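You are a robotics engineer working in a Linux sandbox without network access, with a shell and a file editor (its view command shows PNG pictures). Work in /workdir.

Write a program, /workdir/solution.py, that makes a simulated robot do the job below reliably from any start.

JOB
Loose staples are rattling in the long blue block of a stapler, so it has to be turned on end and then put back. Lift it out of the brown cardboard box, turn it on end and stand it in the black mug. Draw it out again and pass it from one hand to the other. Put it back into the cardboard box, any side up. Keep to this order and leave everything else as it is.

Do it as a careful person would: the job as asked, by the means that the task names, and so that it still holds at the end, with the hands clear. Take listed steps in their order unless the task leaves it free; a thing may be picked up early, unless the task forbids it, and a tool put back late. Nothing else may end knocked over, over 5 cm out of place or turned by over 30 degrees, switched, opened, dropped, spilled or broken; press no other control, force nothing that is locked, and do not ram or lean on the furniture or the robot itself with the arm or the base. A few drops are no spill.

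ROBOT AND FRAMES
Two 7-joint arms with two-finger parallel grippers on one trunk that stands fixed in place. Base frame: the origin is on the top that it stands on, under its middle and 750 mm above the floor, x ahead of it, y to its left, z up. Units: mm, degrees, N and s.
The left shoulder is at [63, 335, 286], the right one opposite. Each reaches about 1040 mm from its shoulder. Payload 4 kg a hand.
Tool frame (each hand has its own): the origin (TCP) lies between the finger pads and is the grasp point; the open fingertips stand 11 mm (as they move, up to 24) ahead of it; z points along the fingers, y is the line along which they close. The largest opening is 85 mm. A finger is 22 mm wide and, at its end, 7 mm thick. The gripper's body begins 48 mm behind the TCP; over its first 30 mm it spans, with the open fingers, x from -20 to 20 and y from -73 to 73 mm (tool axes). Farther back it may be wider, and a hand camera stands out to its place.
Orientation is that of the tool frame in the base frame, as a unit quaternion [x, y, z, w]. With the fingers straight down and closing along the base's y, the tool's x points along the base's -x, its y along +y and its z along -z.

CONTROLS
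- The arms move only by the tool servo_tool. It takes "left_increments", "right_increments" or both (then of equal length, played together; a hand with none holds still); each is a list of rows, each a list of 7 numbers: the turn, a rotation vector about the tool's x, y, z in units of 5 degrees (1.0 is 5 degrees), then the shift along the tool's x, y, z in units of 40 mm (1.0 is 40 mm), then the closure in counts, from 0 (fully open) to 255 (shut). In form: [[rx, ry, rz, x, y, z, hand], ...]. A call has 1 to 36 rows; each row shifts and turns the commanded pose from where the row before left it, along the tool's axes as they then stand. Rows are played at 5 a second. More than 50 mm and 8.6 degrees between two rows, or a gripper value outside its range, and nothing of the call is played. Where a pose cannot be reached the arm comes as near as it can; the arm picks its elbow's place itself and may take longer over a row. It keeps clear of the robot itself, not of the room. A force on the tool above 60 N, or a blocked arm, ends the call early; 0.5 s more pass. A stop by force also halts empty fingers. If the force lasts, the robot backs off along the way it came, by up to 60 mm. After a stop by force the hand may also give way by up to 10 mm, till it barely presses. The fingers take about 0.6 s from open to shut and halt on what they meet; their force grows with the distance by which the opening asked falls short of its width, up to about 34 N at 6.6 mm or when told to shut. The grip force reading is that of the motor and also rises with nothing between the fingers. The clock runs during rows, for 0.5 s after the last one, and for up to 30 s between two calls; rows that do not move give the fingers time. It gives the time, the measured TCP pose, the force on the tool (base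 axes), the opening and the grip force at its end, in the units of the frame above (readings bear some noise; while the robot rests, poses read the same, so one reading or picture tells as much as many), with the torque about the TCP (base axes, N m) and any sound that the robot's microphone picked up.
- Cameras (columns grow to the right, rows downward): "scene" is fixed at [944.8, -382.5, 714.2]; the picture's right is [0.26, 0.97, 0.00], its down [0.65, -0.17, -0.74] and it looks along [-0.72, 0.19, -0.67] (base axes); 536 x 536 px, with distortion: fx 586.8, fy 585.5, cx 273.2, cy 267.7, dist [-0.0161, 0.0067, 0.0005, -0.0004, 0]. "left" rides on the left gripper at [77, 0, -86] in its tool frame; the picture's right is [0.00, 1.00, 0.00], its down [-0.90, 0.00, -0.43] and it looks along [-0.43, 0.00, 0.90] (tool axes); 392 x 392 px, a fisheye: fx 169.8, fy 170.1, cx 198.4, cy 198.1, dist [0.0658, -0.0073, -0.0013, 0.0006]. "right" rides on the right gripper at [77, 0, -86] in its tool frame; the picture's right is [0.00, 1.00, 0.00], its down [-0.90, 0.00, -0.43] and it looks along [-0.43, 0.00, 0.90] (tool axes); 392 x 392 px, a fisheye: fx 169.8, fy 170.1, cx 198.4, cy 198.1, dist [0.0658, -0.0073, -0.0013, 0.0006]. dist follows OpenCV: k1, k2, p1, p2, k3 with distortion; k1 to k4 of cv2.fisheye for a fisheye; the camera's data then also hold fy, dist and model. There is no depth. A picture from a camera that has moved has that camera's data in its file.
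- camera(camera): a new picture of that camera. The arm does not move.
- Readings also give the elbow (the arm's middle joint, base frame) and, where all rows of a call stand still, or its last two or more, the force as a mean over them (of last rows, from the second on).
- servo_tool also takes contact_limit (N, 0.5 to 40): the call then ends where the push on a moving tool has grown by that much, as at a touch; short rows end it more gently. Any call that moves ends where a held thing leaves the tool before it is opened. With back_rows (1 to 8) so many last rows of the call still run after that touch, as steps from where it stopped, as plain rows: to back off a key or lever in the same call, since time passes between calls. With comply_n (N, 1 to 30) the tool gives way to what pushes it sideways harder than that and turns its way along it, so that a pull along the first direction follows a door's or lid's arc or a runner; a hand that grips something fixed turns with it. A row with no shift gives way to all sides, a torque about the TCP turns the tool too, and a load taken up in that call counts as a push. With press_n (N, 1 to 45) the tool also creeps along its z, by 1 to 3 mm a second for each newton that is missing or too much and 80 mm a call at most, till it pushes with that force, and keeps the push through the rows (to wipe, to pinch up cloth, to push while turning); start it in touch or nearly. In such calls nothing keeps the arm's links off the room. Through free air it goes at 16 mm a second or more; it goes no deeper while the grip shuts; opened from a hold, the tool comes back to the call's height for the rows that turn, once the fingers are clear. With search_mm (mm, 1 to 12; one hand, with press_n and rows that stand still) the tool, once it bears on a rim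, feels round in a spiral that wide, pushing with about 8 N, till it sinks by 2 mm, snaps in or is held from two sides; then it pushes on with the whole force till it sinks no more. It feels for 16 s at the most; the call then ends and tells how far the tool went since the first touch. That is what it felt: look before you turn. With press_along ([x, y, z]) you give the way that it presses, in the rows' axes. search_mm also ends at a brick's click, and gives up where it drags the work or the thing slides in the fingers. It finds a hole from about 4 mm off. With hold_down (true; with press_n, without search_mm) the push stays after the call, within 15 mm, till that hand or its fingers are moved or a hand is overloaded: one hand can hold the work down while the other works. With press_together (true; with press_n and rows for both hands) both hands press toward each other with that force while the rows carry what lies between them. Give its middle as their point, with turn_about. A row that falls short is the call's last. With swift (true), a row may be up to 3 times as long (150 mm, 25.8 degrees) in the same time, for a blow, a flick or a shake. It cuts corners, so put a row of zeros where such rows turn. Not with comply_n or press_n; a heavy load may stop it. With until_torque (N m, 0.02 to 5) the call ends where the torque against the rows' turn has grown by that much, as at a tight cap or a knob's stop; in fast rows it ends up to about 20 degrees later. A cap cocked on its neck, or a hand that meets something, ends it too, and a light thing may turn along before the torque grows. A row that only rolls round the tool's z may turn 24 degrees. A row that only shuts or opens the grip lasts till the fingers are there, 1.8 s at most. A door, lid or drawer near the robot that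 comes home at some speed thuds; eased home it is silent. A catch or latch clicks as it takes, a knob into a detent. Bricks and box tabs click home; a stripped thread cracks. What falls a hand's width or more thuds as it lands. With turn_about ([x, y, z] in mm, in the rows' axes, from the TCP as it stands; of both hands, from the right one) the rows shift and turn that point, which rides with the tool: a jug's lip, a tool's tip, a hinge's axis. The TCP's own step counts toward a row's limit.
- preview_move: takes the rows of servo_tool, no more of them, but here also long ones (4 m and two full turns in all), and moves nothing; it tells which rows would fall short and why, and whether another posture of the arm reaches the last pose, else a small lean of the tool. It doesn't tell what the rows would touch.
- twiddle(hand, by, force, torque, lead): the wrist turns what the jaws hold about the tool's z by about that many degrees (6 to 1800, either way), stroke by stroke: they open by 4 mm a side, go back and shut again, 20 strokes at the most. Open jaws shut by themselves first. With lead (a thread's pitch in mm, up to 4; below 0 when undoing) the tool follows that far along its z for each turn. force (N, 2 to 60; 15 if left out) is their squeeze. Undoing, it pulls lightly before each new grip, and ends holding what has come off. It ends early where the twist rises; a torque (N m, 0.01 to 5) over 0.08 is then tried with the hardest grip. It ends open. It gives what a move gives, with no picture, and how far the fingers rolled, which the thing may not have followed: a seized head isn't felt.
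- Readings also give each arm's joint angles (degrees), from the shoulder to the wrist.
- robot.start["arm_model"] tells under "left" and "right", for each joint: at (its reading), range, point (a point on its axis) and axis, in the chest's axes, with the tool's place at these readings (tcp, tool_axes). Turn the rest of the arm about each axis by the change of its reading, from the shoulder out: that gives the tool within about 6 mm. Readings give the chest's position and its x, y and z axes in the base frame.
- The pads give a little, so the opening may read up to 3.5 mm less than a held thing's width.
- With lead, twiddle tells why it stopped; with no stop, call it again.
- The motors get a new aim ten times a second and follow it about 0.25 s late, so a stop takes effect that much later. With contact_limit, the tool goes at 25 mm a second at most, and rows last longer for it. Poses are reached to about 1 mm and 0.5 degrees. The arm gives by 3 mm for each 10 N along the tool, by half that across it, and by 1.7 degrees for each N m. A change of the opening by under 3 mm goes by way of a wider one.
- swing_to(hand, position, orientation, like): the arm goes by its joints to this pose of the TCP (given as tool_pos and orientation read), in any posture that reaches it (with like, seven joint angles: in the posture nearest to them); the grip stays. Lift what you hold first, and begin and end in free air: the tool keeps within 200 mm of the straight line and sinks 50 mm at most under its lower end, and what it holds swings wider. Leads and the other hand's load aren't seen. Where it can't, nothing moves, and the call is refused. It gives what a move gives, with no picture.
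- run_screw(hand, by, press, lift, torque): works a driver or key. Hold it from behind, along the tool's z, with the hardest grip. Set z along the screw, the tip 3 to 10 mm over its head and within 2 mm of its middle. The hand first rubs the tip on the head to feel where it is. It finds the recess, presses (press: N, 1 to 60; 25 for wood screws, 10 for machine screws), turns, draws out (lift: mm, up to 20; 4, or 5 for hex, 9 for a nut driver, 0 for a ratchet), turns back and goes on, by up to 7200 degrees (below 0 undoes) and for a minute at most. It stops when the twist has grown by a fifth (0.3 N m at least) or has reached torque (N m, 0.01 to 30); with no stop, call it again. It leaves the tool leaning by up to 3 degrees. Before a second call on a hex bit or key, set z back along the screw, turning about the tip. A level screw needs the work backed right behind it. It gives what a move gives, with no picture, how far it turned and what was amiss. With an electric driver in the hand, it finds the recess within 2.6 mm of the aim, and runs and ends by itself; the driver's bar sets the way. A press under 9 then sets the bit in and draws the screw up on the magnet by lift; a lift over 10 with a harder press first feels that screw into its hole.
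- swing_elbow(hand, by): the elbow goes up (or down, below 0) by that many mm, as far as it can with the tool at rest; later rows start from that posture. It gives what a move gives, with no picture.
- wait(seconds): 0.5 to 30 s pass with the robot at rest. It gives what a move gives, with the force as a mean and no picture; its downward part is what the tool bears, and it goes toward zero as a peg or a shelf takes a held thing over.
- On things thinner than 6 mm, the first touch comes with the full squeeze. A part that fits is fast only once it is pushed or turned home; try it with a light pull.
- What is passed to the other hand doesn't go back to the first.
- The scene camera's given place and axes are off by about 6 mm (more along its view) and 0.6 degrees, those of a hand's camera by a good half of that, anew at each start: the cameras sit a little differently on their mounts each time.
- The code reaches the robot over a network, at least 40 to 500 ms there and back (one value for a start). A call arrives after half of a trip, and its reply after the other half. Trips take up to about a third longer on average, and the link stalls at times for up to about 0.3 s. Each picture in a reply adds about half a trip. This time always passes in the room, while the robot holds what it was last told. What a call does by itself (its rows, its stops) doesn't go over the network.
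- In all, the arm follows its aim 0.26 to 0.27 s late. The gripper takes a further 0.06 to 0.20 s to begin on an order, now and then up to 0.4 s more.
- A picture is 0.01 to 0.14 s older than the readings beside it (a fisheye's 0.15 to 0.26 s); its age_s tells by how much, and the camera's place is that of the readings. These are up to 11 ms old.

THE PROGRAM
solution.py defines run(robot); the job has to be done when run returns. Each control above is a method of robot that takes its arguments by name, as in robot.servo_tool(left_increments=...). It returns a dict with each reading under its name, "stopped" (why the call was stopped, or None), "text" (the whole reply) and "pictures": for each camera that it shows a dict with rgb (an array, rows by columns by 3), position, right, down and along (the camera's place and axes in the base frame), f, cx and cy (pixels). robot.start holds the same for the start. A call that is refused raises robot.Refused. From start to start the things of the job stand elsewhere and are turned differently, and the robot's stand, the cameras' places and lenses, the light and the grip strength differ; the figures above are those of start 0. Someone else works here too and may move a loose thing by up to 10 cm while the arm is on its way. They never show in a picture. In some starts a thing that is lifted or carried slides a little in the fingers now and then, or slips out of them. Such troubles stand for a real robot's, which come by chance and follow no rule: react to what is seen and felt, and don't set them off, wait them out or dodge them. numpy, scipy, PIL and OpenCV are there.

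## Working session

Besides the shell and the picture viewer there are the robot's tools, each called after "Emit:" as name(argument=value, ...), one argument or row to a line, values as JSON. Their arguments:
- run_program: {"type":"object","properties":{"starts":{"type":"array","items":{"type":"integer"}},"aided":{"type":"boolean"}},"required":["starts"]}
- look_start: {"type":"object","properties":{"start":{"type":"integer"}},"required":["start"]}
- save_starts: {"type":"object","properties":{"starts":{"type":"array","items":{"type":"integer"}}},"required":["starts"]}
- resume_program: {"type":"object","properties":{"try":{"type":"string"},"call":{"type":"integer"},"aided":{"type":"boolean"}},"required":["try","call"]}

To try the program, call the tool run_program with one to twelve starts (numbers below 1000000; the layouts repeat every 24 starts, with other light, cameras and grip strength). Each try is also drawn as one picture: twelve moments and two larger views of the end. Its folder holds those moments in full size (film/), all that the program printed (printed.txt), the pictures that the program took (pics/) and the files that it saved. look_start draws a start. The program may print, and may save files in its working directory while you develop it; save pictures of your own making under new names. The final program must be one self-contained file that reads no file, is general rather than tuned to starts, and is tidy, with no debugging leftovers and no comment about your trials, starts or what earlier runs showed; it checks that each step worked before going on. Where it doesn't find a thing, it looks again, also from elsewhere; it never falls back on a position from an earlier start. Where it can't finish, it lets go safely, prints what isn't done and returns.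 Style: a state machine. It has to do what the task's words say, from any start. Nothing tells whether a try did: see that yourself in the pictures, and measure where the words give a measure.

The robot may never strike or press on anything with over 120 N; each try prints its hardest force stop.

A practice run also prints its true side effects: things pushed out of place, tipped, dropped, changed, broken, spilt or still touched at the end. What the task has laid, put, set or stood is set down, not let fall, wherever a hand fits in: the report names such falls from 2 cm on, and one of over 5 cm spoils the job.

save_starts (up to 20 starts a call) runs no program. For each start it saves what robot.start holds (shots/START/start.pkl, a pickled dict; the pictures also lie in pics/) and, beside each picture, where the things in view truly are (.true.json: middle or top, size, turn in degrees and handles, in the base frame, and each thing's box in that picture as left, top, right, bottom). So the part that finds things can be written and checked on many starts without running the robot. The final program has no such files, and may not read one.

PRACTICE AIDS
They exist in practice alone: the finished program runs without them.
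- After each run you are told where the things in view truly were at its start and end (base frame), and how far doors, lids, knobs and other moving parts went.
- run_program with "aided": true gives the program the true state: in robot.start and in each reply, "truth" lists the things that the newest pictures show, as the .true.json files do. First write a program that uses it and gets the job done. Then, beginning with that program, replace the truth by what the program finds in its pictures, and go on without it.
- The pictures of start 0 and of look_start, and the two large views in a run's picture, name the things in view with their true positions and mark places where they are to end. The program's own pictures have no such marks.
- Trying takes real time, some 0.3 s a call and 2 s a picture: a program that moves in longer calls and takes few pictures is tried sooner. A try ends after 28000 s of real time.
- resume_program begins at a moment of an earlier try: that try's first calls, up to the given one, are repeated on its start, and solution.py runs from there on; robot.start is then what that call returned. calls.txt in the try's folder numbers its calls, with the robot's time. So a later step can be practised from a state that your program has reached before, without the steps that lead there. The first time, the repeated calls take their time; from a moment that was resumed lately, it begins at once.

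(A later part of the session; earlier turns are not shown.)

```bash
cd /workdir && sed -n 420,860p solution.py
```

```text
    pixels = view.project(ground)
    seen = view.shows(pixels) & (unit(view.pose.p - ground)[..., 2] > 0.45)
    colour = view.sample(view.maps[shape.colour], pixels)
    inside = np.pad(np.where(seen, cv2.dilate(colour, np.ones((3, 3))), -9), border, constant_values=-9)
    outside = np.pad(np.where(seen, cv2.blur(colour, (3, 3)), 9), border, constant_values=9)
    points, along = silhouette(shape.corners * [1, 1, 0], Z * 2000, 2.0)
    points, along = (part[np.linspace(0, len(part) - 1, 32).astype(int)] for part in (points, along))
    outward = np.cross(along, Z) * np.sign(np.cross(along, Z)[0] @ points[0])

    def shifted(layer, by):
        column, row = np.round(by[:2] / cell).astype(int) + border
        return layer[row:row + seen.shape[0], column:column + seen.shape[1]]

    best, headings = np.zeros(seen.shape, np.float32), np.zeros(seen.shape)
    for heading in [0] if shape is RIM else range(0, 180, 6):
        R = turn(Z, heading)
        score = sum(np.clip(shifted(inside, R @ (p - 3 * n)) - shifted(outside, R @ (p + 7 * n)), 0.1, 0.5)
                    for p, n in zip(points, outward)) / len(points)
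        headings[score > best] = heading
        best = np.maximum(best, score)
    best = cv2.GaussianBlur(best, (0, 0), 0.7)
    peaks = (best == cv2.dilate(best, np.ones((15, 15)))) & (best > 0.2)
    return [Pose(ground[peaks][i] * [1, 1, 0], turn(Z, headings[peaks][i]))
            for i in np.argsort(-best[peaks])[:count]]


def blue_bars(views, point, count):
    """Poses (x along them) of the bars near a point, as long as the cover, that look bluest in all views."""
    cell, spread = 6.0, 36
    corner = point * [1, 1, 0] - np.array([spread, spread, 0]) * cell
    cells = np.moveaxis(np.indices((2 * spread, 2 * spread, 30)), 0, -1)
    votes = 0
    for view in views:
        pixels = view.project(corner + cell * cells).reshape(2 * spread, -1, 2)
        blue = view.sample(cv2.blur(view.maps["blue"], (5, 5)), pixels)
        votes += np.where(view.shows(pixels), np.maximum(blue, 0), 0.4).reshape(cells.shape[:3])
    votes = np.pad((votes / len(views)) ** 2, 12)
    middles = np.transpose(np.unravel_index(np.argsort(-votes, axis=None)[:2500], votes.shape))
    axes = np.array([turn(Z, 137.5 * i) @ turn(Y, -math.degrees(math.asin(i / 300))) for i in range(300)])
    steps = np.round(np.linspace(-63, 63, 11)[:, None, None] / cell * axes[:, :, 0]).astype(int)
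    scores = np.mean([votes[tuple((middles[:, None] + step).T)] for step in steps], axis=0)
    bars = []
    while len(bars) < count and scores.max() > 0.2:
        axis, middle = np.unravel_index(scores.argmax(), scores.shape)
        bars.append(Pose(corner + cell * (middles[middle] - 12), axes[axis]))
        scores[:, np.linalg.norm(middles - middles[middle], axis=1) < 70 / cell] = 0
    return bars


def brownness(view, box):
    """The share of the box's opening that shows brown."""
    pixels = view.project(box(cuboid(*np.linspace(-0.85 * BOX_HALF, 0.85 * BOX_HALF, 9).T, [BOX_HEIGHT])))
    brown = view.sample(view.maps["brown"], pixels[None])[0][view.shows(pixels)] > 0.4
    return brown.sum() / max(len(brown), 20)


def likeness(views, shape, pose):
    """How well (0 to 1) the pictures show the mug's rim, or the box with its brown inside, in this pose."""
    brown = max(brownness(view, pose) for view in views) if shape is BOX else 1
    return support(views, shape, pose) * min(1, brown / 0.45)


def locate(views, shape, near):
    """The best likeness of the box or the mug at or around a pose, and where that is."""
    def rated(start):
        flipped = start @ Pose(R=turn(Z, 180))
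        pose = fit(views, Guess(shape, start if start.gap(near)[1] < 90 else flipped, ON_TABLE))[0]
        return likeness(views, shape, pose), pose

    found = [rated(near)]
    if found[0][0] < 0.75:
        found += [rated(place) for view in views for place in likely_places(view, shape, 4)
                  if place.gap(near)[0] < 150]
    return max(found, key=lambda rating: rating[0])

# ------------------------------------------------------------------ the robot

class Arm:
    """The arm as a ball shoulder, an elbow and a ball wrist; tells how well a path suits it."""

    SWIVELS = np.arange(-40.0, 41.0, 10.0)

    def __init__(self, model, chest):
        points = np.array(model["point"] + [model["tcp"]], float)
        axes = np.array(model["axis"], float)
        for i, reading in enumerate(model["at"]):
            undo = turn(axes[i], -reading)
            points[i + 1:] = (points[i + 1:] - points[i]) @ undo.T + points[i]
            axes[i + 1:] = axes[i + 1:] @ undo.T
        self.signs = np.sign(axes.sum(axis=1))
        self.low, self.high = np.array(model["range"], float).T
        self.shoulder = chest([points[0, 0], points[0, 1], points[1, 2]])
        self.upper, self.fore, self.hand = np.diff(points[[1, 3, 5, 7], 2])

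    def joints(self, path, now):
        """Joint angles [swivel, pose, joint] along a path, carried on from the angles now."""
        tool = np.array([pose.R for pose in path])
        reach = np.array([pose.p for pose in path]) - self.hand * tool[:, :, 2] - self.shoulder
        length = np.linalg.norm(reach, axis=1, keepdims=True)
        along = reach / length
        side = unit(np.cross(Z, along))
        lift = np.arccos(np.clip((self.upper ** 2 + length ** 2 - self.fore ** 2)
                                 / (2 * self.upper * length), -1, 1))
        swivel = np.radians(self.SWIVELS)[:, None, None]
        out = np.cos(swivel) * np.cross(along, side) + np.sin(swivel) * side
        upper = np.cos(lift) * along + np.sin(lift) * out
        fore = unit(reach - self.upper * upper)
        hinge = np.cross(out, along)
        wrist = np.stack([np.cross(hinge, fore), hinge, fore], -2) @ (tool * [-1, -1, 1])
        angles = np.zeros(upper.shape[:2] + (7,))
        angles[..., 0] = np.arctan2(upper[..., 1], upper[..., 0])
        angles[..., 1] = np.arccos(upper[..., 2])
        angles[..., 2] = np.arctan2(hinge[..., 2], -np.cross(hinge, upper)[..., 2])
        angles[..., 3] = np.arccos(np.clip((upper * fore).sum(-1), -1, 1))
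        angles[..., 4] = np.arctan2(wrist[..., 1, 2], wrist[..., 0, 2])
        angles[..., 5] = np.arccos(np.clip(wrist[..., 2, 2], -1, 1))
        angles[..., 6] = np.arctan2(wrist[..., 2, 1], -wrist[..., 2, 0])
        angles = np.degrees(angles) * self.signs
        if now[5] < 0:
            angles = angles * [1, 1, 1, 1, 1, -1, 1] + [0, 0, 0, 0, 180, 0, 180]
        first = np.broadcast_to(now, (len(angles), 1, 7))
        return np.unwrap(np.concatenate([first, angles], 1), axis=1, period=360)[:, 1:]

    def ease(self, path, now):
        """The least room (degrees) that the joints keep on a path, and their angles at its end."""
        angles = self.joints(path, now)
        room = np.minimum(angles - self.low, self.high - angles)[..., [1, 3, 4, 5, 6]].min(-1)
        # A straight wrist, and less so an upright upper arm, lets the arm flip into another posture.
        room = np.minimum(room, (np.abs(angles[..., [5, 1]]) + [0, 10]).min(-1))
        room -= 0.4 * np.abs(self.SWIVELS)[:, None]
        best = room.argmax(0)
        return room.max(0).min(), angles[best[-1], -1]


class Trouble(Exception):
    """A step did not work out; the job decides how to go on."""


class OutOfReach(Trouble):
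    """No pose that would serve suits the arm."""


class Link:
    """The robot, with its newest readings."""

    def __init__(self, robot):
        self.robot, self.readings = robot, dict(robot.start)

    def call(self, control, **arguments):
        try:
            reply = getattr(self.robot, control)(**arguments)
        except self.robot.Refused as refusal:
            raise Trouble(f"{control} was refused: {refusal}") from None
        self.readings.update(reply)
        return reply


def choose(options, rate, good, least, what):
    """The first option that rates as good, else the best, if that will do."""
    best, best_rating = None, least
    for option in options:
        rating = rate(option)
        if rating >= good:
            return option
        if rating > best_rating:
            best, best_rating = option, rating
    if best is None:
        raise OutOfReach(f"there is no way to {what}")
    return best


class Hand:
    """One arm with its gripper and camera. load: the stapler's pose in the tool frame, if held."""

    FULL_OPENING, SHUT = 85.0, 255

    def __init__(self, link, side):
        self.link, self.side = link, side
        start = link.robot.start
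        chest = Pose(start["chest position"], np.transpose(start["chest axes"]))
        self.arm = Arm(start["arm_model"][side], chest)
        self.camera = Camera(link, side)
        self.closure, self.load = 0, None
        self.home = self.above(self.arm.shoulder * [1, 1.1, 0] + X * 440, 320)

    def read(self, name):
        return np.array(self.link.readings[f"{self.side}_{name}"], float)

    @property
    def pose(self):
        return Pose(self.read("tool_pos"), Rotation.from_quat(self.read("orientation")).as_matrix())

    def above(self, point, height, twist=0):
        """Fingers down over a point, the wrist twisted by so much from the middle of its range."""
        out = point - self.arm.shoulder
        heading = math.degrees(math.atan2(out[1], out[0])) + 180 + twist
        return Pose([point[0], point[1], height], turn(Z, heading) @ DOWN)

    def lowest(self, pose):
        points = block_points(hand_blocks(self.FULL_OPENING))
        if self.load is not None:
            points = np.vstack([points, self.load(STAPLER)])
        return pose(points)[:, 2].min()

    def view(self, past_load=False):
        """A picture from this hand; past_load leaves out what the held stapler hides."""
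        parts = [cuboid(*block) for block in hand_blocks(self.read("opening"))[:WRIST_BLOCK]]
        if past_load and self.load is not None:
            parts.append(self.load(STAPLER * [1, 1.15, 1]))
        return self.camera.view([self.pose(part) for part in parts])

    def route(self, *goals):
        """The path through the goals that suits the joints best, and the room it leaves them."""
        pose, angles, least, whole = self.pose, self.read("joint angles"), np.inf, []
        for goal in goals:
            paths = [glide(pose, goal, winding) for winding in (0, 1, -1)]
            rated = [(*self.arm.ease(path, angles), path) for path in paths]
            room, angles, path = max(rated, key=lambda r: min(r[0], 25) - 0.2 * len(r[2]))
            pose, least, whole = goal, min(least, room), whole + path
        return least, whole

    def ease(self, *goals):
        """The room that the joints keep on the way through the goals, clear over the table."""
        return self.route(*self.overpass(goals[0]), *goals)[0]

    def headroom(self, pose):
        """How far (mm) hand and load would be over the height at which they clear all on the table."""
        return self.lowest(pose) - (CRUISE_EMPTY if self.load is None else CRUISE_LOADED)

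    def raised(self, pose):
        return pose.shifted(Z * max(0, -self.headroom(pose)))

    def overpass(self, goal):
        """Two poses over start and goal, between which hand and load clear all on the table."""
        ends = [self.raised(self.pose), self.raised(goal)]
        dip = max(0, -min(self.headroom(pose) for pose in glide(*ends)[::2]))
        return [pose.shifted(Z * dip) for pose in ends]

    def play(self, rows, **guards):
        """Play rows; returns why the robot stopped them early, or None."""
        stopped = self.link.call("servo_tool", **{f"{self.side}_increments": rows}, **guards)["stopped"]
        self.check_load("left the tool" in (stopped or ""))
        return stopped

    def check_load(self, lost=False):
        if self.load is not None and (lost or self.read("opening") < 15):
            self.load = None
            raise Trouble(f"the stapler slipped out of the {self.side} hand")

    def follow(self, path, **guards):
        for first in range(0, len(path), 36):
            part = [self.pose] + path[first:first + 36]
            steps = np.array([a.offset_to(b) for a, b in zip(part, part[1:])])
            rows = np.c_[steps[:, 3:] / 5, steps[:, :3] / 40, np.full(len(steps), self.closure)]
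            stopped = self.play(rows.tolist(), **guards)
            if stopped:
                return stopped
        return None

    def move(self, *goals):
        """Go through free air by way of these poses."""
        for _ in range(3):
            stopped = self.follow(self.route(*goals)[1] + [goals[-1]])
            if stopped:
                raise Trouble(stopped)
            distance, angle = self.pose.gap(goals[-1])
            if np.linalg.norm(self.read("force")) > 9:
                raise Trouble(f"something is in the {self.side} hand's way")
            if distance < 3 and angle < 2:
                return
            goals = goals[-1:]
        raise Trouble(f"the {self.side} hand does not reach {goals[-1].p.round()}")

    def travel(self, goal):
        self.move(*self.overpass(goal), goal)

    def feel(self, goal, limit):
        """Go slowly to a pose, or until a touch; tells how far short of it the hand stopped."""
        start = self.pose
        count = max(1, math.ceil(start.gap(goal)[0] / 4))
        step = start.offset_to(goal)
        self.follow([start.nudged(step * (i + 1) / count) for i in range(count)], contact_limit=limit)
        return self.pose.gap(goal)[0]

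    def unfold(self):
        """From free air, go home; where there is a way, with the elbow up and every joint mid-range."""
        angles = wrap(self.arm.joints([self.home], np.zeros(7))[len(Arm.SWIVELS) // 2, 0])
        with contextlib.suppress(Trouble):
            self.link.call("swing_to", hand=self.side, position=self.home.p.tolist(), like=angles.tolist(),
                           orientation=Rotation.from_matrix(self.home.R).as_quat().tolist())
        self.park()

    def park(self):
        if self.pose.gap(self.home)[0] > 10:
            self.travel(self.home)

    def open(self, width=FULL_OPENING):
        self.load = None
        closure = round(3.0 * (self.FULL_OPENING - width))
        if closure != self.closure:
            self.closure = closure
            self.play([[0] * 6 + [closure]] * 4)

    @property
    def release_width(self):
        return min(float(self.read("opening")) + 23, self.FULL_OPENING)

    def let_go(self):
        self.open(self.release_width)

    def shut(self):
        self.closure = self.SHUT
        self.play([[0] * 6 + [self.closure]] * 5)
        return float(self.read("opening"))


# ------------------------------------------------------------------ finding things

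LOOKOUTS = [(460, -170), (460, 170), (420, -420), (420, 420), (640, -250), (640, 250)]


def upended(mug, heading, end, tip, middle):
    """The stapler upright over the mug's axis, its hinge (end 1) or nose (end -1) down at height tip."""
    axes = turn(Z, heading) @ turn(Y, 90 * end)
    return Pose(mug.p * [1, 1, 0] + Z * (tip + STAPLER_HALF_LENGTH), axes) @ Pose(-Z * middle)


def lying(box, heading, roll):
    """The stapler in the middle of the box, on its base (roll 0) or on a side (roll 90, -90)."""
    height = BOX_FLOOR + (STAPLER_HALF_WIDTH if roll else 28)
    return box @ Pose(Z * height, turn(Z, heading) @ turn(X, roll)) @ Pose(-Z * 28)


class Scene:
    """Where the box, the mug and the stapler are, and how to find them."""

    def __init__(self, link):
        self.hands = [Hand(link, "left"), Hand(link, "right")]
        self.camera = Camera(link, "scene")
        self.box = self.mug = self.stapler = None
        self.vessels = [(BOX_HEIGHT, self.over_box), (MUG_HEIGHT, self.over_mug)]

    def holder(self):
        return next((hand for hand in self.hands if hand.load is not None), None)

    def nearest(self, point):
        return min(self.hands, key=lambda hand: np.linalg.norm(point - hand.arm.shoulder))

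    def make_way(self, hand):
        for other in self.hands:
            if other is not hand:
                other.park()

    def over_box(self, points):
        return (np.abs(self.box.inverse(points)[..., :2]) < BOX_HALF).all(axis=-1)

    def over_mug(self, points):
        return np.linalg.norm((points - self.mug.p)[..., :2], axis=-1) < MUG_RADIUS

    def in_mug(self, stapler):
        return abs(stapler.R[2, 0]) > 0.85 and self.over_mug(stapler(STAPLER_MIDDLE))

    def in_box(self, stapler):
        """Whether the stapler lies within the box, and not on its edge."""
        corners = stapler(BASE.corners * [0.95, 0.8, 1])
        return self.over_box(corners).all() and abs(stapler.R[2, 0]) < 0.2 and self.over_floor(stapler) < 10

    def over_floor(self, stapler):
        """How high the stapler is over the floor of the mug or the box, or over the table."""
        corners = stapler(STAPLER)
        return (corners[:, 2] - BOX_FLOOR * self.over_box(corners) - MUG_FLOOR * self.over_mug(corners)).min()

    def grounded(self, stapler):
        return stapler.shifted(-Z * self.over_floor(stapler))

    def room(self, hand_poses, opening):
        """The least gap (mm) of a hand to table, box and mug; little where it dips among other things."""
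        blocks = hand_blocks(opening)
        walls = np.vstack([self.box(BOX_WALLS), self.mug(MUG_WALL)])
        gaps = []
        for pose in hand_poses:
            lows = pose(block_points(blocks))[:, 2].reshape(len(blocks), -1).min(axis=1)
            over_clutter = lows - CLUTTER_HEIGHT + 10
            gaps += [block_distance(blocks, pose.inverse(walls)), lows.min() + 2,
                     over_clutter[WRIST_BLOCK], max(3, over_clutter[PALM_BLOCK:].min())]
        return min(gaps)

    def look(self, hand, point, height, stances):
        """A picture of a point from the first stance (twist of the wrist, step aside) that suits the arm."""
        self.make_way(hand)
        poses = [hand.raised(hand.above(point, height, twist) @ Pose(Y * aside)) for twist, aside in stances]
        hand.travel(choose(poses, hand.ease, 18, 3, f"look at {np.round(point[:2])}"))
        return hand.view(past_load=True)

    def inspect(self, hand, point):
        """Three close pictures of a place from different sides."""
        return [self.look(hand, point, height, [(side * twist, -side * aside)
                                                for aside in (120, 60, 0) for twist in (60, 30, 0)])
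                for side, height in ((-1, 240), (0, 200), (1, 200))]

    def tour(self):
        """Pictures from the scene camera, then from over one part of the table after another."""
        yield self.camera.view()
        for place in LOOKOUTS:
            point = np.r_[place, 0]
            with contextlib.suppress(OutOfReach):
                yield self.look(self.holder() or self.nearest(point), point, 300,
                                [(twist, 0) for twist in (0, 45, -45, 90, -90)])

    def sightings(self, shape, last_seen):
        """Where the box or the mug may be: where it was last seen, then wherever it shows from afar."""
        if last_seen:
            yield last_seen
        for view in self.tour():
            fits = [fit([view], Guess(shape, place, FROM_AFAR))[0] for place in likely_places(view, shape, 6)]
            rated = sorted(((likeness([view], shape, pose), pose) for pose in fits), key=lambda r: -r[0])
            yield from (Pose(pose.p * [1, 1, 0], pose.R) for share, pose in rated[:2] if share > LIKE)

    def find(self, hand, shape, name, last_seen):
        """The box or the mug, made sure of from three sides, and those pictures."""
        refuted = []
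        for place in self.sightings(shape, last_seen):
            if all(place.gap(other)[0] > 30 for other in refuted):
                with contextlib.suppress(OutOfReach):
                    looker = hand or self.nearest(place.p)
                    views = self.inspect(looker, place.p)
                    share, pose = locate(views, shape, place)
                    if looker.camera.mount is None:
                        share, pose = looker.camera.calibrate(views, Guess(shape, pose, ON_TABLE))
                    if share > LIKE:
                        return pose, views
                    refuted.append(place)
        raise Trouble(f"the {name} is not to be seen")

    def find_box(self, hand):
        self.box, views = self.find(hand, BOX, "box", self.box)
        return views

    def find_mug(self, hand=None):
        self.mug = self.find(hand, RIM, "mug", self.mug)[0]
```

```bash
cd /workdir && sed -n 860,1275p solution.py
```

```text
    def track(self, view, shape, pose, name):
        """The box or the mug in one picture from close by, where it was or nearly so."""
        share, found = locate([view], shape, pose)
        if share < LIKE - 0.1 or found.gap(pose)[0] > 20:
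            raise Trouble(f"the {name} is not where it was")
        return found

    def match(self, views, guess):
        """Fit the cover to the pictures; gives how well (0 to 1) they agree, and the stapler's pose."""
        pose = fit(views, guess, self.vessels)[0]
        explained = np.mean([blue_explained(view, pose) for view in views])
        return support(views, COVER, pose, self.vessels) * explained, pose

    def resting_poses(self, views, bar):
        """Fits of the stapler to a blue bar, any way round and up; where nearly flat, also quite flat."""
        for heading, roll in itertools.product((0, 180), range(0, 360, 45)):
            frame = bar @ Pose(R=turn(Z, heading) @ turn(X, roll))
            share, pose = self.match(views, Guess(COVER, frame @ COVER_AXIS.inverse, ALONG_A_BAR, frame))
            yield share - 0.05, pose
            up = max((pose.R[:, 2], pose.R[:, 1], -pose.R[:, 1]), key=lambda axis: axis[2])
            if angle_between(up, Z) < 22:
                flat = self.grounded(Pose(bar.p, turn_onto(up, Z)) @ pose.shifted(-bar.p))
                yield self.match(views, Guess(COVER, flat, LYING_FLAT, Pose(bar.p)))

    def spot_stapler(self, views, point):
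        """The stapler at rest near a point, whichever way up, if the pictures show it."""
        def rating(share, pose):
            afloat = max(0, abs(self.over_floor(pose)) - 3)
            return share + 0.4 * support(views, BASE, pose, self.vessels) - 0.01 * afloat

        for bar in blue_bars(views, point, 3):
            fits = [(share, pose) for share, pose in self.resting_poses(views, bar) if share > 0.5]
            if fits:
                return max(fits, key=lambda found: rating(*found))[1]
        return None

    def stapler_places(self):
        """Where to look for the stapler: where it was, in the box, in the mug, wherever blue shows."""
        if self.stapler:
            yield self.stapler.p
        yield self.box.p
        yield self.mug.p
        for view in self.tour():
            yield from (place.p for place in likely_places(view, COVER, 1))

    def find_stapler(self, hand, box_views):
        """Find the stapler in the pictures of the box, or else look for it."""
        found = self.spot_stapler(box_views, self.box.p)
        if found and self.over_box(found(STAPLER_MIDDLE)):
            self.stapler = found
            return
        self.stapler, searched = found or self.stapler, []
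        for point in self.stapler_places():
            if all(np.linalg.norm((point - other)[:2]) > 70 for other in searched):
                searched.append(point)
                with contextlib.suppress(OutOfReach):
                    found = self.spot_stapler(self.inspect(hand, point), point)
                    if found:
                        self.stapler = found
                        return
        raise Trouble("the stapler is not to be seen")

    def track_stapler(self, hand):
        """Make sure that the stapler rests where it did, or nearly so; tells how far off it was."""
        doubt = LYING_FLAT if abs(self.stapler.R[2, 0]) < 0.05 else PROPPED_UP
        guess = Guess(COVER, self.stapler, doubt, Pose(self.stapler(STAPLER_MIDDLE)))
        share, found = self.match([hand.view()], guess)
        if share < 0.6:
            raise Trouble("the stapler is not where it was")
        off, self.stapler = self.stapler.gap(found)[0], found
        return off

    def track_load(self, hand):
        """Measure how the stapler sits in the fingers, which it may have slid or pivoted in."""
        view, tool = hand.view(), hand.pose
        down = tool.R.T @ -Z * [1, 0, 1]

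        def rated(slide, pivot):
            pose = tool @ Pose(R=turn(Y, pivot)) @ hand.load.shifted(down * slide)
            share, pose = self.match([view], Guess(COVER, pose, IN_THE_FINGERS, tool))
            return share - 0.001 * (slide + abs(pivot)), pose

        share, found = rated(0, 0)
        if share < 0.9:
            share, found = max((rated(slide, pivot) for slide in (0, 12, 24, 36)
                                for pivot in (0, 15, -15, 35, -35, 60, -60)), key=lambda r: r[0])
        if share < 0.55:
            raise Trouble(f"the stapler is not to be seen in the {hand.side} hand")
        hand.load, self.stapler = tool.inverse @ found, found
        return view


# ------------------------------------------------------------------ the job

class State(enum.Enum):
    SURVEY = "find the things"
    PICK_UP = "take up the stapler"
    STAND_IN_MUG = "stand the stapler on end in the mug"
    PASS_OVER = "draw it out and pass it to the other hand"
    PUT_BACK = "put it back into the box"
    CHECK = "make sure that it lies in the box"
    RECOVER = "get clear and look again"
    DONE = "done"


class Job:
    MOST_VISITS = 7
    STANDOFF = 65.0
    GRIPS = {State.STAND_IN_MUG: TURNING_GRIPS, State.PASS_OVER: GIVING_GRIPS,
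             State.PUT_BACK: MIDDLE_GRIPS + TURNING_GRIPS}

    def __init__(self, robot):
        self.scene = Scene(Link(robot))
        self.giver = self.taker = None
        self.to_do = [State.STAND_IN_MUG, State.PASS_OVER, State.PUT_BACK, State.CHECK]

    @property
    def worker(self):
        return self.giver if State.PASS_OVER in self.to_do else self.taker

    def run(self):
        steps = {State.SURVEY: self.survey, State.PICK_UP: self.pick_up,
                 State.STAND_IN_MUG: self.stand_in_mug, State.PASS_OVER: self.pass_over,
                 State.PUT_BACK: self.put_back, State.CHECK: self.check, State.RECOVER: self.recover}
        state, visits = State.SURVEY, collections.Counter()
        while state is not State.DONE:
            visits[state] += 1
            if visits[state] > self.MOST_VISITS:
                return self.give_up()
            try:
                state = steps[state]()
            except Trouble as trouble:
                print(f"Could not {state.value}: {trouble}.")
                state = State.RECOVER
        print("Done: the stapler stood in the mug, changed hands and is back in the box.")

    # The states

    def survey(self):
        scene = self.scene
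        for hand in scene.hands:
            hand.unfold()
        for hand in scene.hands:
            box_views = scene.find_box(hand)
        scene.find_mug()
        giver = scene.nearest(scene.mug.p)
        scene.find_stapler(giver, box_views)
        self.giver, self.taker = giver, next(hand for hand in scene.hands if hand is not giver)
        return State.PICK_UP

    def pick_up(self):
        scene, hand = self.scene, self.worker

        def rate(grip):
            way = self.approach(scene.stapler @ grip.tool)
            room = scene.room(way, grip.opening)
            return min(room, hand.ease(way[0], way[-1]) / 4) if room > 0 else room

        scene.make_way(hand)
        grip = choose(self.GRIPS[self.to_do[0]] + HINGE_GRIPS, rate, 3, 0.5, "grip the stapler")
        hand.open(grip.opening)
        standoff = self.approach(scene.stapler @ grip.tool)[0]
        (hand.move if hand.pose.gap(standoff)[0] < 60 else hand.travel)(standoff)
        if scene.track_stapler(hand) > 5:
            hand.move(self.approach(scene.stapler @ grip.tool)[0])
            if scene.track_stapler(hand) > 5 or rate(grip) <= 0:
                raise Trouble("the stapler has been moved")
        self.take_hold(hand, grip)
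        return self.to_do[0] if self.lift(hand, grip) else State.PICK_UP

    def stand_in_mug(self):
        try:
            self.lower_into_mug(self.giver)
        except OutOfReach:
            self.lay_in_box(self.giver)
            raise
        self.scene.track_stapler(self.giver)
        if not self.scene.in_mug(self.scene.stapler):
            raise Trouble("the stapler does not stand in the mug")
        self.to_do.remove(State.STAND_IN_MUG)
        return State.PICK_UP

    def pass_over(self):
        scene, giver, taker = self.scene, self.giver, self.taker

        def rate(offer):
            giving, taking = offer @ giver.load.inverse, offer @ grip.tool
            return min(giver.ease(giving), taker.ease(taking @ Pose(-Z * 150), taking),
                       4 * scene.room([giving, taking], grip.opening))

        try:
            grip = choose(MIDDLE_GRIPS, self.gap_between_hands, 9, 4, "fit in both hands")
            offer = choose(self.offers(grip), rate, 18, 3, "meet the other hand")
        except OutOfReach:
            self.set_aside(giver)
            raise
        giver.travel(offer @ giver.load.inverse)
        scene.track_load(giver)
        taker.open(grip.opening)
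        taker.travel(scene.stapler @ grip.tool @ Pose(-Z * 150))
        try:
            for _ in range(2):
                giver.check_load()
                if self.gap_between_hands(grip) < 3:
                    raise Trouble("the stapler has slid too far")
                taker.move(self.approach(scene.stapler @ grip.tool)[0])
                before = scene.stapler @ grip.tool
                scene.track_load(giver)
                if before.gap(scene.stapler @ grip.tool)[0] < 4:
                    break
            self.take_hold(taker, grip)
        except Trouble:
            taker.open(grip.opening)
            taker.move(taker.pose @ Pose(-Z * 80))
            raise
        giver.let_go()
        taker.check_load()
        self.to_do.remove(State.PASS_OVER)
        giver.move(giver.pose @ Pose(-Z * 90))
        giver.park()
        taker.check_load()
        scene.track_load(taker)
        return State.PUT_BACK

    def put_back(self):
        self.lay_in_box(self.taker)
        self.to_do.remove(State.PUT_BACK)
        return State.CHECK

    def check(self):
        scene, hand = self.scene, self.taker
        scene.find_stapler(hand, scene.find_box(hand))
        if not scene.in_box(scene.stapler):
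            print("The stapler does not lie in the box; taking it up again.")
            self.to_do.insert(0, State.PUT_BACK)
            return State.PICK_UP
        self.to_do.remove(State.CHECK)
        hand.park()
        return State.DONE

    def recover(self):
        scene, hand = self.scene, self.worker
        self.get_clear()
        if hand is None:
            return State.SURVEY
        if self.to_do in ([], [State.CHECK]):
            return State.CHECK if self.to_do else State.DONE
        if hand.load is not None:
            (scene.find_mug if self.to_do[0] is State.STAND_IN_MUG else scene.find_box)(hand)
            scene.track_load(hand)
            return self.to_do[0]
        if hand is self.giver:
            scene.find_mug(hand)
        scene.find_stapler(hand, scene.find_box(hand))
        return State.PICK_UP

    # Taking the stapler

    def approach(self, tool):
        """Poses on the fingers' way in to a grip."""
        return [tool @ Pose(-Z * back) for back in np.linspace(self.STANDOFF, 0, 4)]

    def take_hold(self, hand, grip):
        """From the standoff, reach in and close the fingers on the stapler."""
        if hand.feel(self.scene.stapler @ grip.tool, 4) > 5:
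            raise Trouble("the fingers met something on their way in")
        width = hand.shut()
        if not grip.widths[0] < width < grip.widths[1]:
            hand.open(grip.opening)
            raise Trouble(f"the fingers closed to {width:.0f} mm")
        load = hand.pose.inverse @ self.scene.stapler
        between = turn_onto(load.R @ grip.tool.R[:, 1], Y)
        hand.load = Pose(R=between) @ load
        hand.load.p[1] -= hand.load(grip.tool.p)[1]

    def lift(self, hand, grip):
        """Lift the stapler clear; if it slides far on the way, set it down again and tell so by False."""
        scene, rest = self.scene, hand.pose @ hand.load
        # Tipping the free end down as it lifts eases the twist on the pads.
        middle = rest(STAPLER_MIDDLE)
        tip = turn(np.cross(Z, middle - hand.pose.p), 0.45 * (abs(rest.R[2, 0]) < 0.5))
        if hand.feel(Pose(middle + Z * 38, tip) @ hand.pose.shifted(-middle), 10) > 5:
            raise Trouble("the stapler is caught on something")
        for clear in (False, True):
            if clear:
                hand.move(hand.raised(hand.pose))
            scene.track_load(hand)
            slide = grip.tool.gap(hand.load.inverse)[0]
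            if slide > 15 and scene.room([rest @ hand.load.inverse], grip.opening) > 0:
                print(f"The stapler slid by {slide:.0f} mm in the fingers; gripping it anew.")
                hand.feel(rest.shifted(Z * scene.over_floor(scene.stapler)) @ hand.load.inverse, 10)
                self.set_down(hand, rest)
                return False
        return True

    def gap_between_hands(self, grip):
        """The least gap between the hands, in the stapler's frame, as one comes and the other leaves."""
        holding = self.giver.load.inverse
        pairs = ([(holding, pose) for pose in self.approach(grip.tool)]
                 + [(pose, grip.tool) for pose in self.approach(holding)])
        blocks = hand_blocks(grip.opening + 5)
        points = block_points(blocks, 4)
        return min(block_distance(blocks, (a.inverse @ b)(points))
                   for pair in pairs for a, b in (pair, pair[::-1]))

    def offers(self, grip):
        """Poses of the stapler low over the box in which each hand comes from above and its own side."""
        giver, taker = self.giver, self.taker
        giving, taking = giver.load.inverse.R[:, 2], grip.tool.R[:, 2]
        across = unit(taker.arm.shoulder - giver.arm.shoulder)
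        even = Rotation.align_vectors([-Z, across], unit([giving + taking, giving - taking]))[0].as_matrix()
        for swing in (0, 20, -20, 45, -45):
            for tip in (25, 12, 0, -15):
                axes = turn(Z, swing) @ turn(np.cross(Z, across), tip) @ even
                pose = Pose(self.scene.box.p, axes) @ Pose(-Z * 28)
                low = min(giver.lowest(pose @ giver.load.inverse), taker.lowest(pose @ grip.tool))
                yield pose.shifted(Z * (CLUTTER_HEIGHT + 5 - low))

    # Putting it down

    def set_down(self, hand, rest):
        """Lower the stapler until it bears in the given pose, let go and back away."""
        if not 2 < hand.feel(rest.shifted(-Z * 12) @ hand.load.inverse, 5) < 22:
            raise Trouble("the stapler did not come to rest where it should")
        self.scene.stapler = self.scene.grounded(hand.pose @ hand.load)
        hand.let_go()
        hand.move(hand.pose @ Pose(-Z * self.STANDOFF))

    def lower_into_mug(self, hand):
        scene = self.scene
        end = 1 if hand.load.inverse.p[0] < 0 else -1

        def tool(heading, tip):
            middle = np.interp(tip, (MUG_FLOOR, MUG_HEIGHT), (26.5, 21 if end > 0 else 26.5))
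            return upended(scene.mug, heading, end, tip, middle) @ hand.load.inverse

        def rate(heading):
            room = scene.room([tool(heading, MUG_FLOOR)], hand.release_width)
            ease = hand.ease(tool(heading, MUG_HEIGHT + 20), tool(heading, MUG_FLOOR))
            return min(ease, 30, 10 * room) - 0.02 * hand.pose.gap(tool(heading, MUG_HEIGHT))[1]

        heading = choose(range(0, 360, 15), rate, np.inf, 0, "stand the stapler in the mug")
        hand.travel(tool(heading, MUG_HEIGHT + 25))
        for _ in range(3):
            scene.mug = scene.track(scene.track_load(hand), RIM, scene.mug, "mug")
            distance, angle = hand.pose.gap(tool(heading, MUG_HEIGHT + 25))
            if distance < 4 and angle < 2.5:
                break
            hand.move(tool(heading, MUG_HEIGHT + 25))
        hand.feel(tool(heading, MUG_HEIGHT + 5), 4)
        self.set_down(hand, tool(heading, MUG_FLOOR) @ hand.load)

    def lay_in_box(self, hand):
        scene = self.scene

        def tool(way, height):
            return lying(scene.box, *way).shifted(Z * height) @ hand.load.inverse

        def rate(way):
            room = scene.room([tool(way, 0), tool(way, 25)], hand.release_width)
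            return min(room, hand.ease(tool(way, 70), tool(way, 0)) / 2) if room > 0 else room

        ways = sorted(((heading, roll) for heading in (0, 180) for roll in (0, 90, -90)),
                      key=lambda way: hand.pose.gap(tool(way, 0))[1] + abs(way[1]))
        way = choose(ways, rate, 6, 1, "lay the stapler into the box")
        distance, angle = hand.pose.gap(tool(way, 85))
        (hand.move if distance < 60 and angle < 60 else hand.travel)(tool(way, 85))
        scene.track_load(hand)
        scene.box = scene.track(hand.view(past_load=True), BOX, scene.box, "box")
        hand.move(tool(way, 60))
        self.set_down(hand, lying(scene.box, *way))

    def set_aside(self, hand):
        """Put the stapler down in the box or, where the grip does not allow that, in the mug."""
        try:
            self.lay_in_box(hand)
        except OutOfReach:
            self.lower_into_mug(hand)

    def get_clear(self):
        """Raise the hands straight up, the empty ones first, and unfold an arm that is cramped."""
        hands = sorted(self.scene.hands, key=lambda hand: hand.load is not None)
        for hand in hands:
            with contextlib.suppress(Trouble):
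                hand.check_load()
            if hand.load is None and hand.closure == Hand.SHUT and hand.read("opening") > 15:
                hand.let_go()
            if hand.headroom(hand.pose) < -5:
                hand.feel(hand.raised(hand.pose), 15)
            if hand.load is None:
                hand.open()
        for hand in hands:
            if hand.ease(hand.home) < 10:
                self.scene.make_way(hand)
                hand.follow(glide(hand.pose, hand.pose.shifted(Z * 100)))
                hand.unfold()

    def give_up(self):
        """Set down what is held, in the box if that can be done, and leave the hands clear."""
        hand = self.scene.holder()
        if hand:
            with contextlib.suppress(Trouble):
                self.scene.make_way(hand)
                self.set_aside(hand)
        if hand and hand.load is not None:
            with contextlib.suppress(Trouble):
                hand.feel(hand.pose.shifted(-Z * (hand.lowest(hand.pose) + 10)), 5)
                hand.let_go()
        with contextlib.suppress(Trouble):
            self.get_clear()
        print("Not done: " + "; ".join(state.value for state in self.to_do) + ".")


def run(robot):
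    Job(robot).run()
```

```bash
cd /workdir && grep -n -B3 '^# -----' solution.py | grep -v '^--$' | awk -F'[-:]' '{print}' | cut -c1-90; for f in src/*.py; do echo "$f: head=$(head -c 3 $f | xxd -p) tail=$(tail -c 3 $f | xxd -p)"; done
```

```text
18-X, Y, Z = np.eye(3)
19-
20-
21:# ------------------------------------------------------------------ geometry
93-    return [Pose(p, R) for p, R in zip(start.p + t * (goal.p - start.p), axes)]
94-
95-
96:# ------------------------------------------------------------------ the things and the
209-HINGE_GRIPS = [hinge_grip(along, lean, side, out, opening) for out, opening in ((8, 62
210-               for along, lean in ((66, 30), (64, 15), (63, 0), (62, -20), (60, -40)) 
211-
212:# ------------------------------------------------------------------ seeing
492-                  if place.gap(near)[0] < 150]
493-    return max(found, key=lambda rating: rating[0])
494-
495:# ------------------------------------------------------------------ the robot
733-        return float(self.read("opening"))
734-
735-
736:# ------------------------------------------------------------------ finding things
950-        return view
951-
952-
953:# ------------------------------------------------------------------ the job
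src/a_head.py: head= tail=
src/b_geom.py: head= tail=
src/b_shapes.py: head= tail=
src/c_arm.py: head= tail=
src/d_hand.py: head= tail=
src/e_view.py: head= tail=
src/f_fit.py: head= tail=
src/g_job.py: head= tail=bash: xxd: command not found
bash: xxd: command not found
bash: xxd: command not found
bash: xxd: command not found
bash: xxd: command not found
bash: xxd: command not found
bash: xxd: command not found
bash: xxd: command not found
bash: xxd: command not found
bash: xxd: command not found
bash: xxd: command not found
bash: xxd: command not found
bash: xxd: command not found
bash: xxd: command not found
bash: xxd: command not found
bash: xxd: command not found
```

```bash
cd /workdir && echo >> src/b_shapes.py && echo >> src/f_fit.py && ./build.sh final && grep -n -B3 '^# -----' solution.py | cut -c1-70 | head -40; grep -n -i -E 'truth|open\(|pickle|debug|start 0|trial|import os|save' solution.py | grep -v -E '\.open\(|def open'; cp solution.py solution_final_v1.py; md5sum solution.py
```

```text
1277 solution.py
18-X, Y, Z = np.eye(3)
19-
20-
21:# -----------------------------------------------------------------
--
93-    return [Pose(p, R) for p, R in zip(start.p + t * (goal.p - star
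94-
95-
96:# -----------------------------------------------------------------
--
210-               for along, lean in ((66, 30), (64, 15), (63, 0), (6
211-
212-
213:# ----------------------------------------------------------------
--
494-    return max(found, key=lambda rating: rating[0])
495-
496-
497:# ----------------------------------------------------------------
--
735-        return float(self.read("opening"))
736-
737-
738:# ----------------------------------------------------------------
--
952-        return view
953-
954-
955:# ----------------------------------------------------------------
ba7095ca1df35f68ae5648764aa3b9a0  solution.py
```

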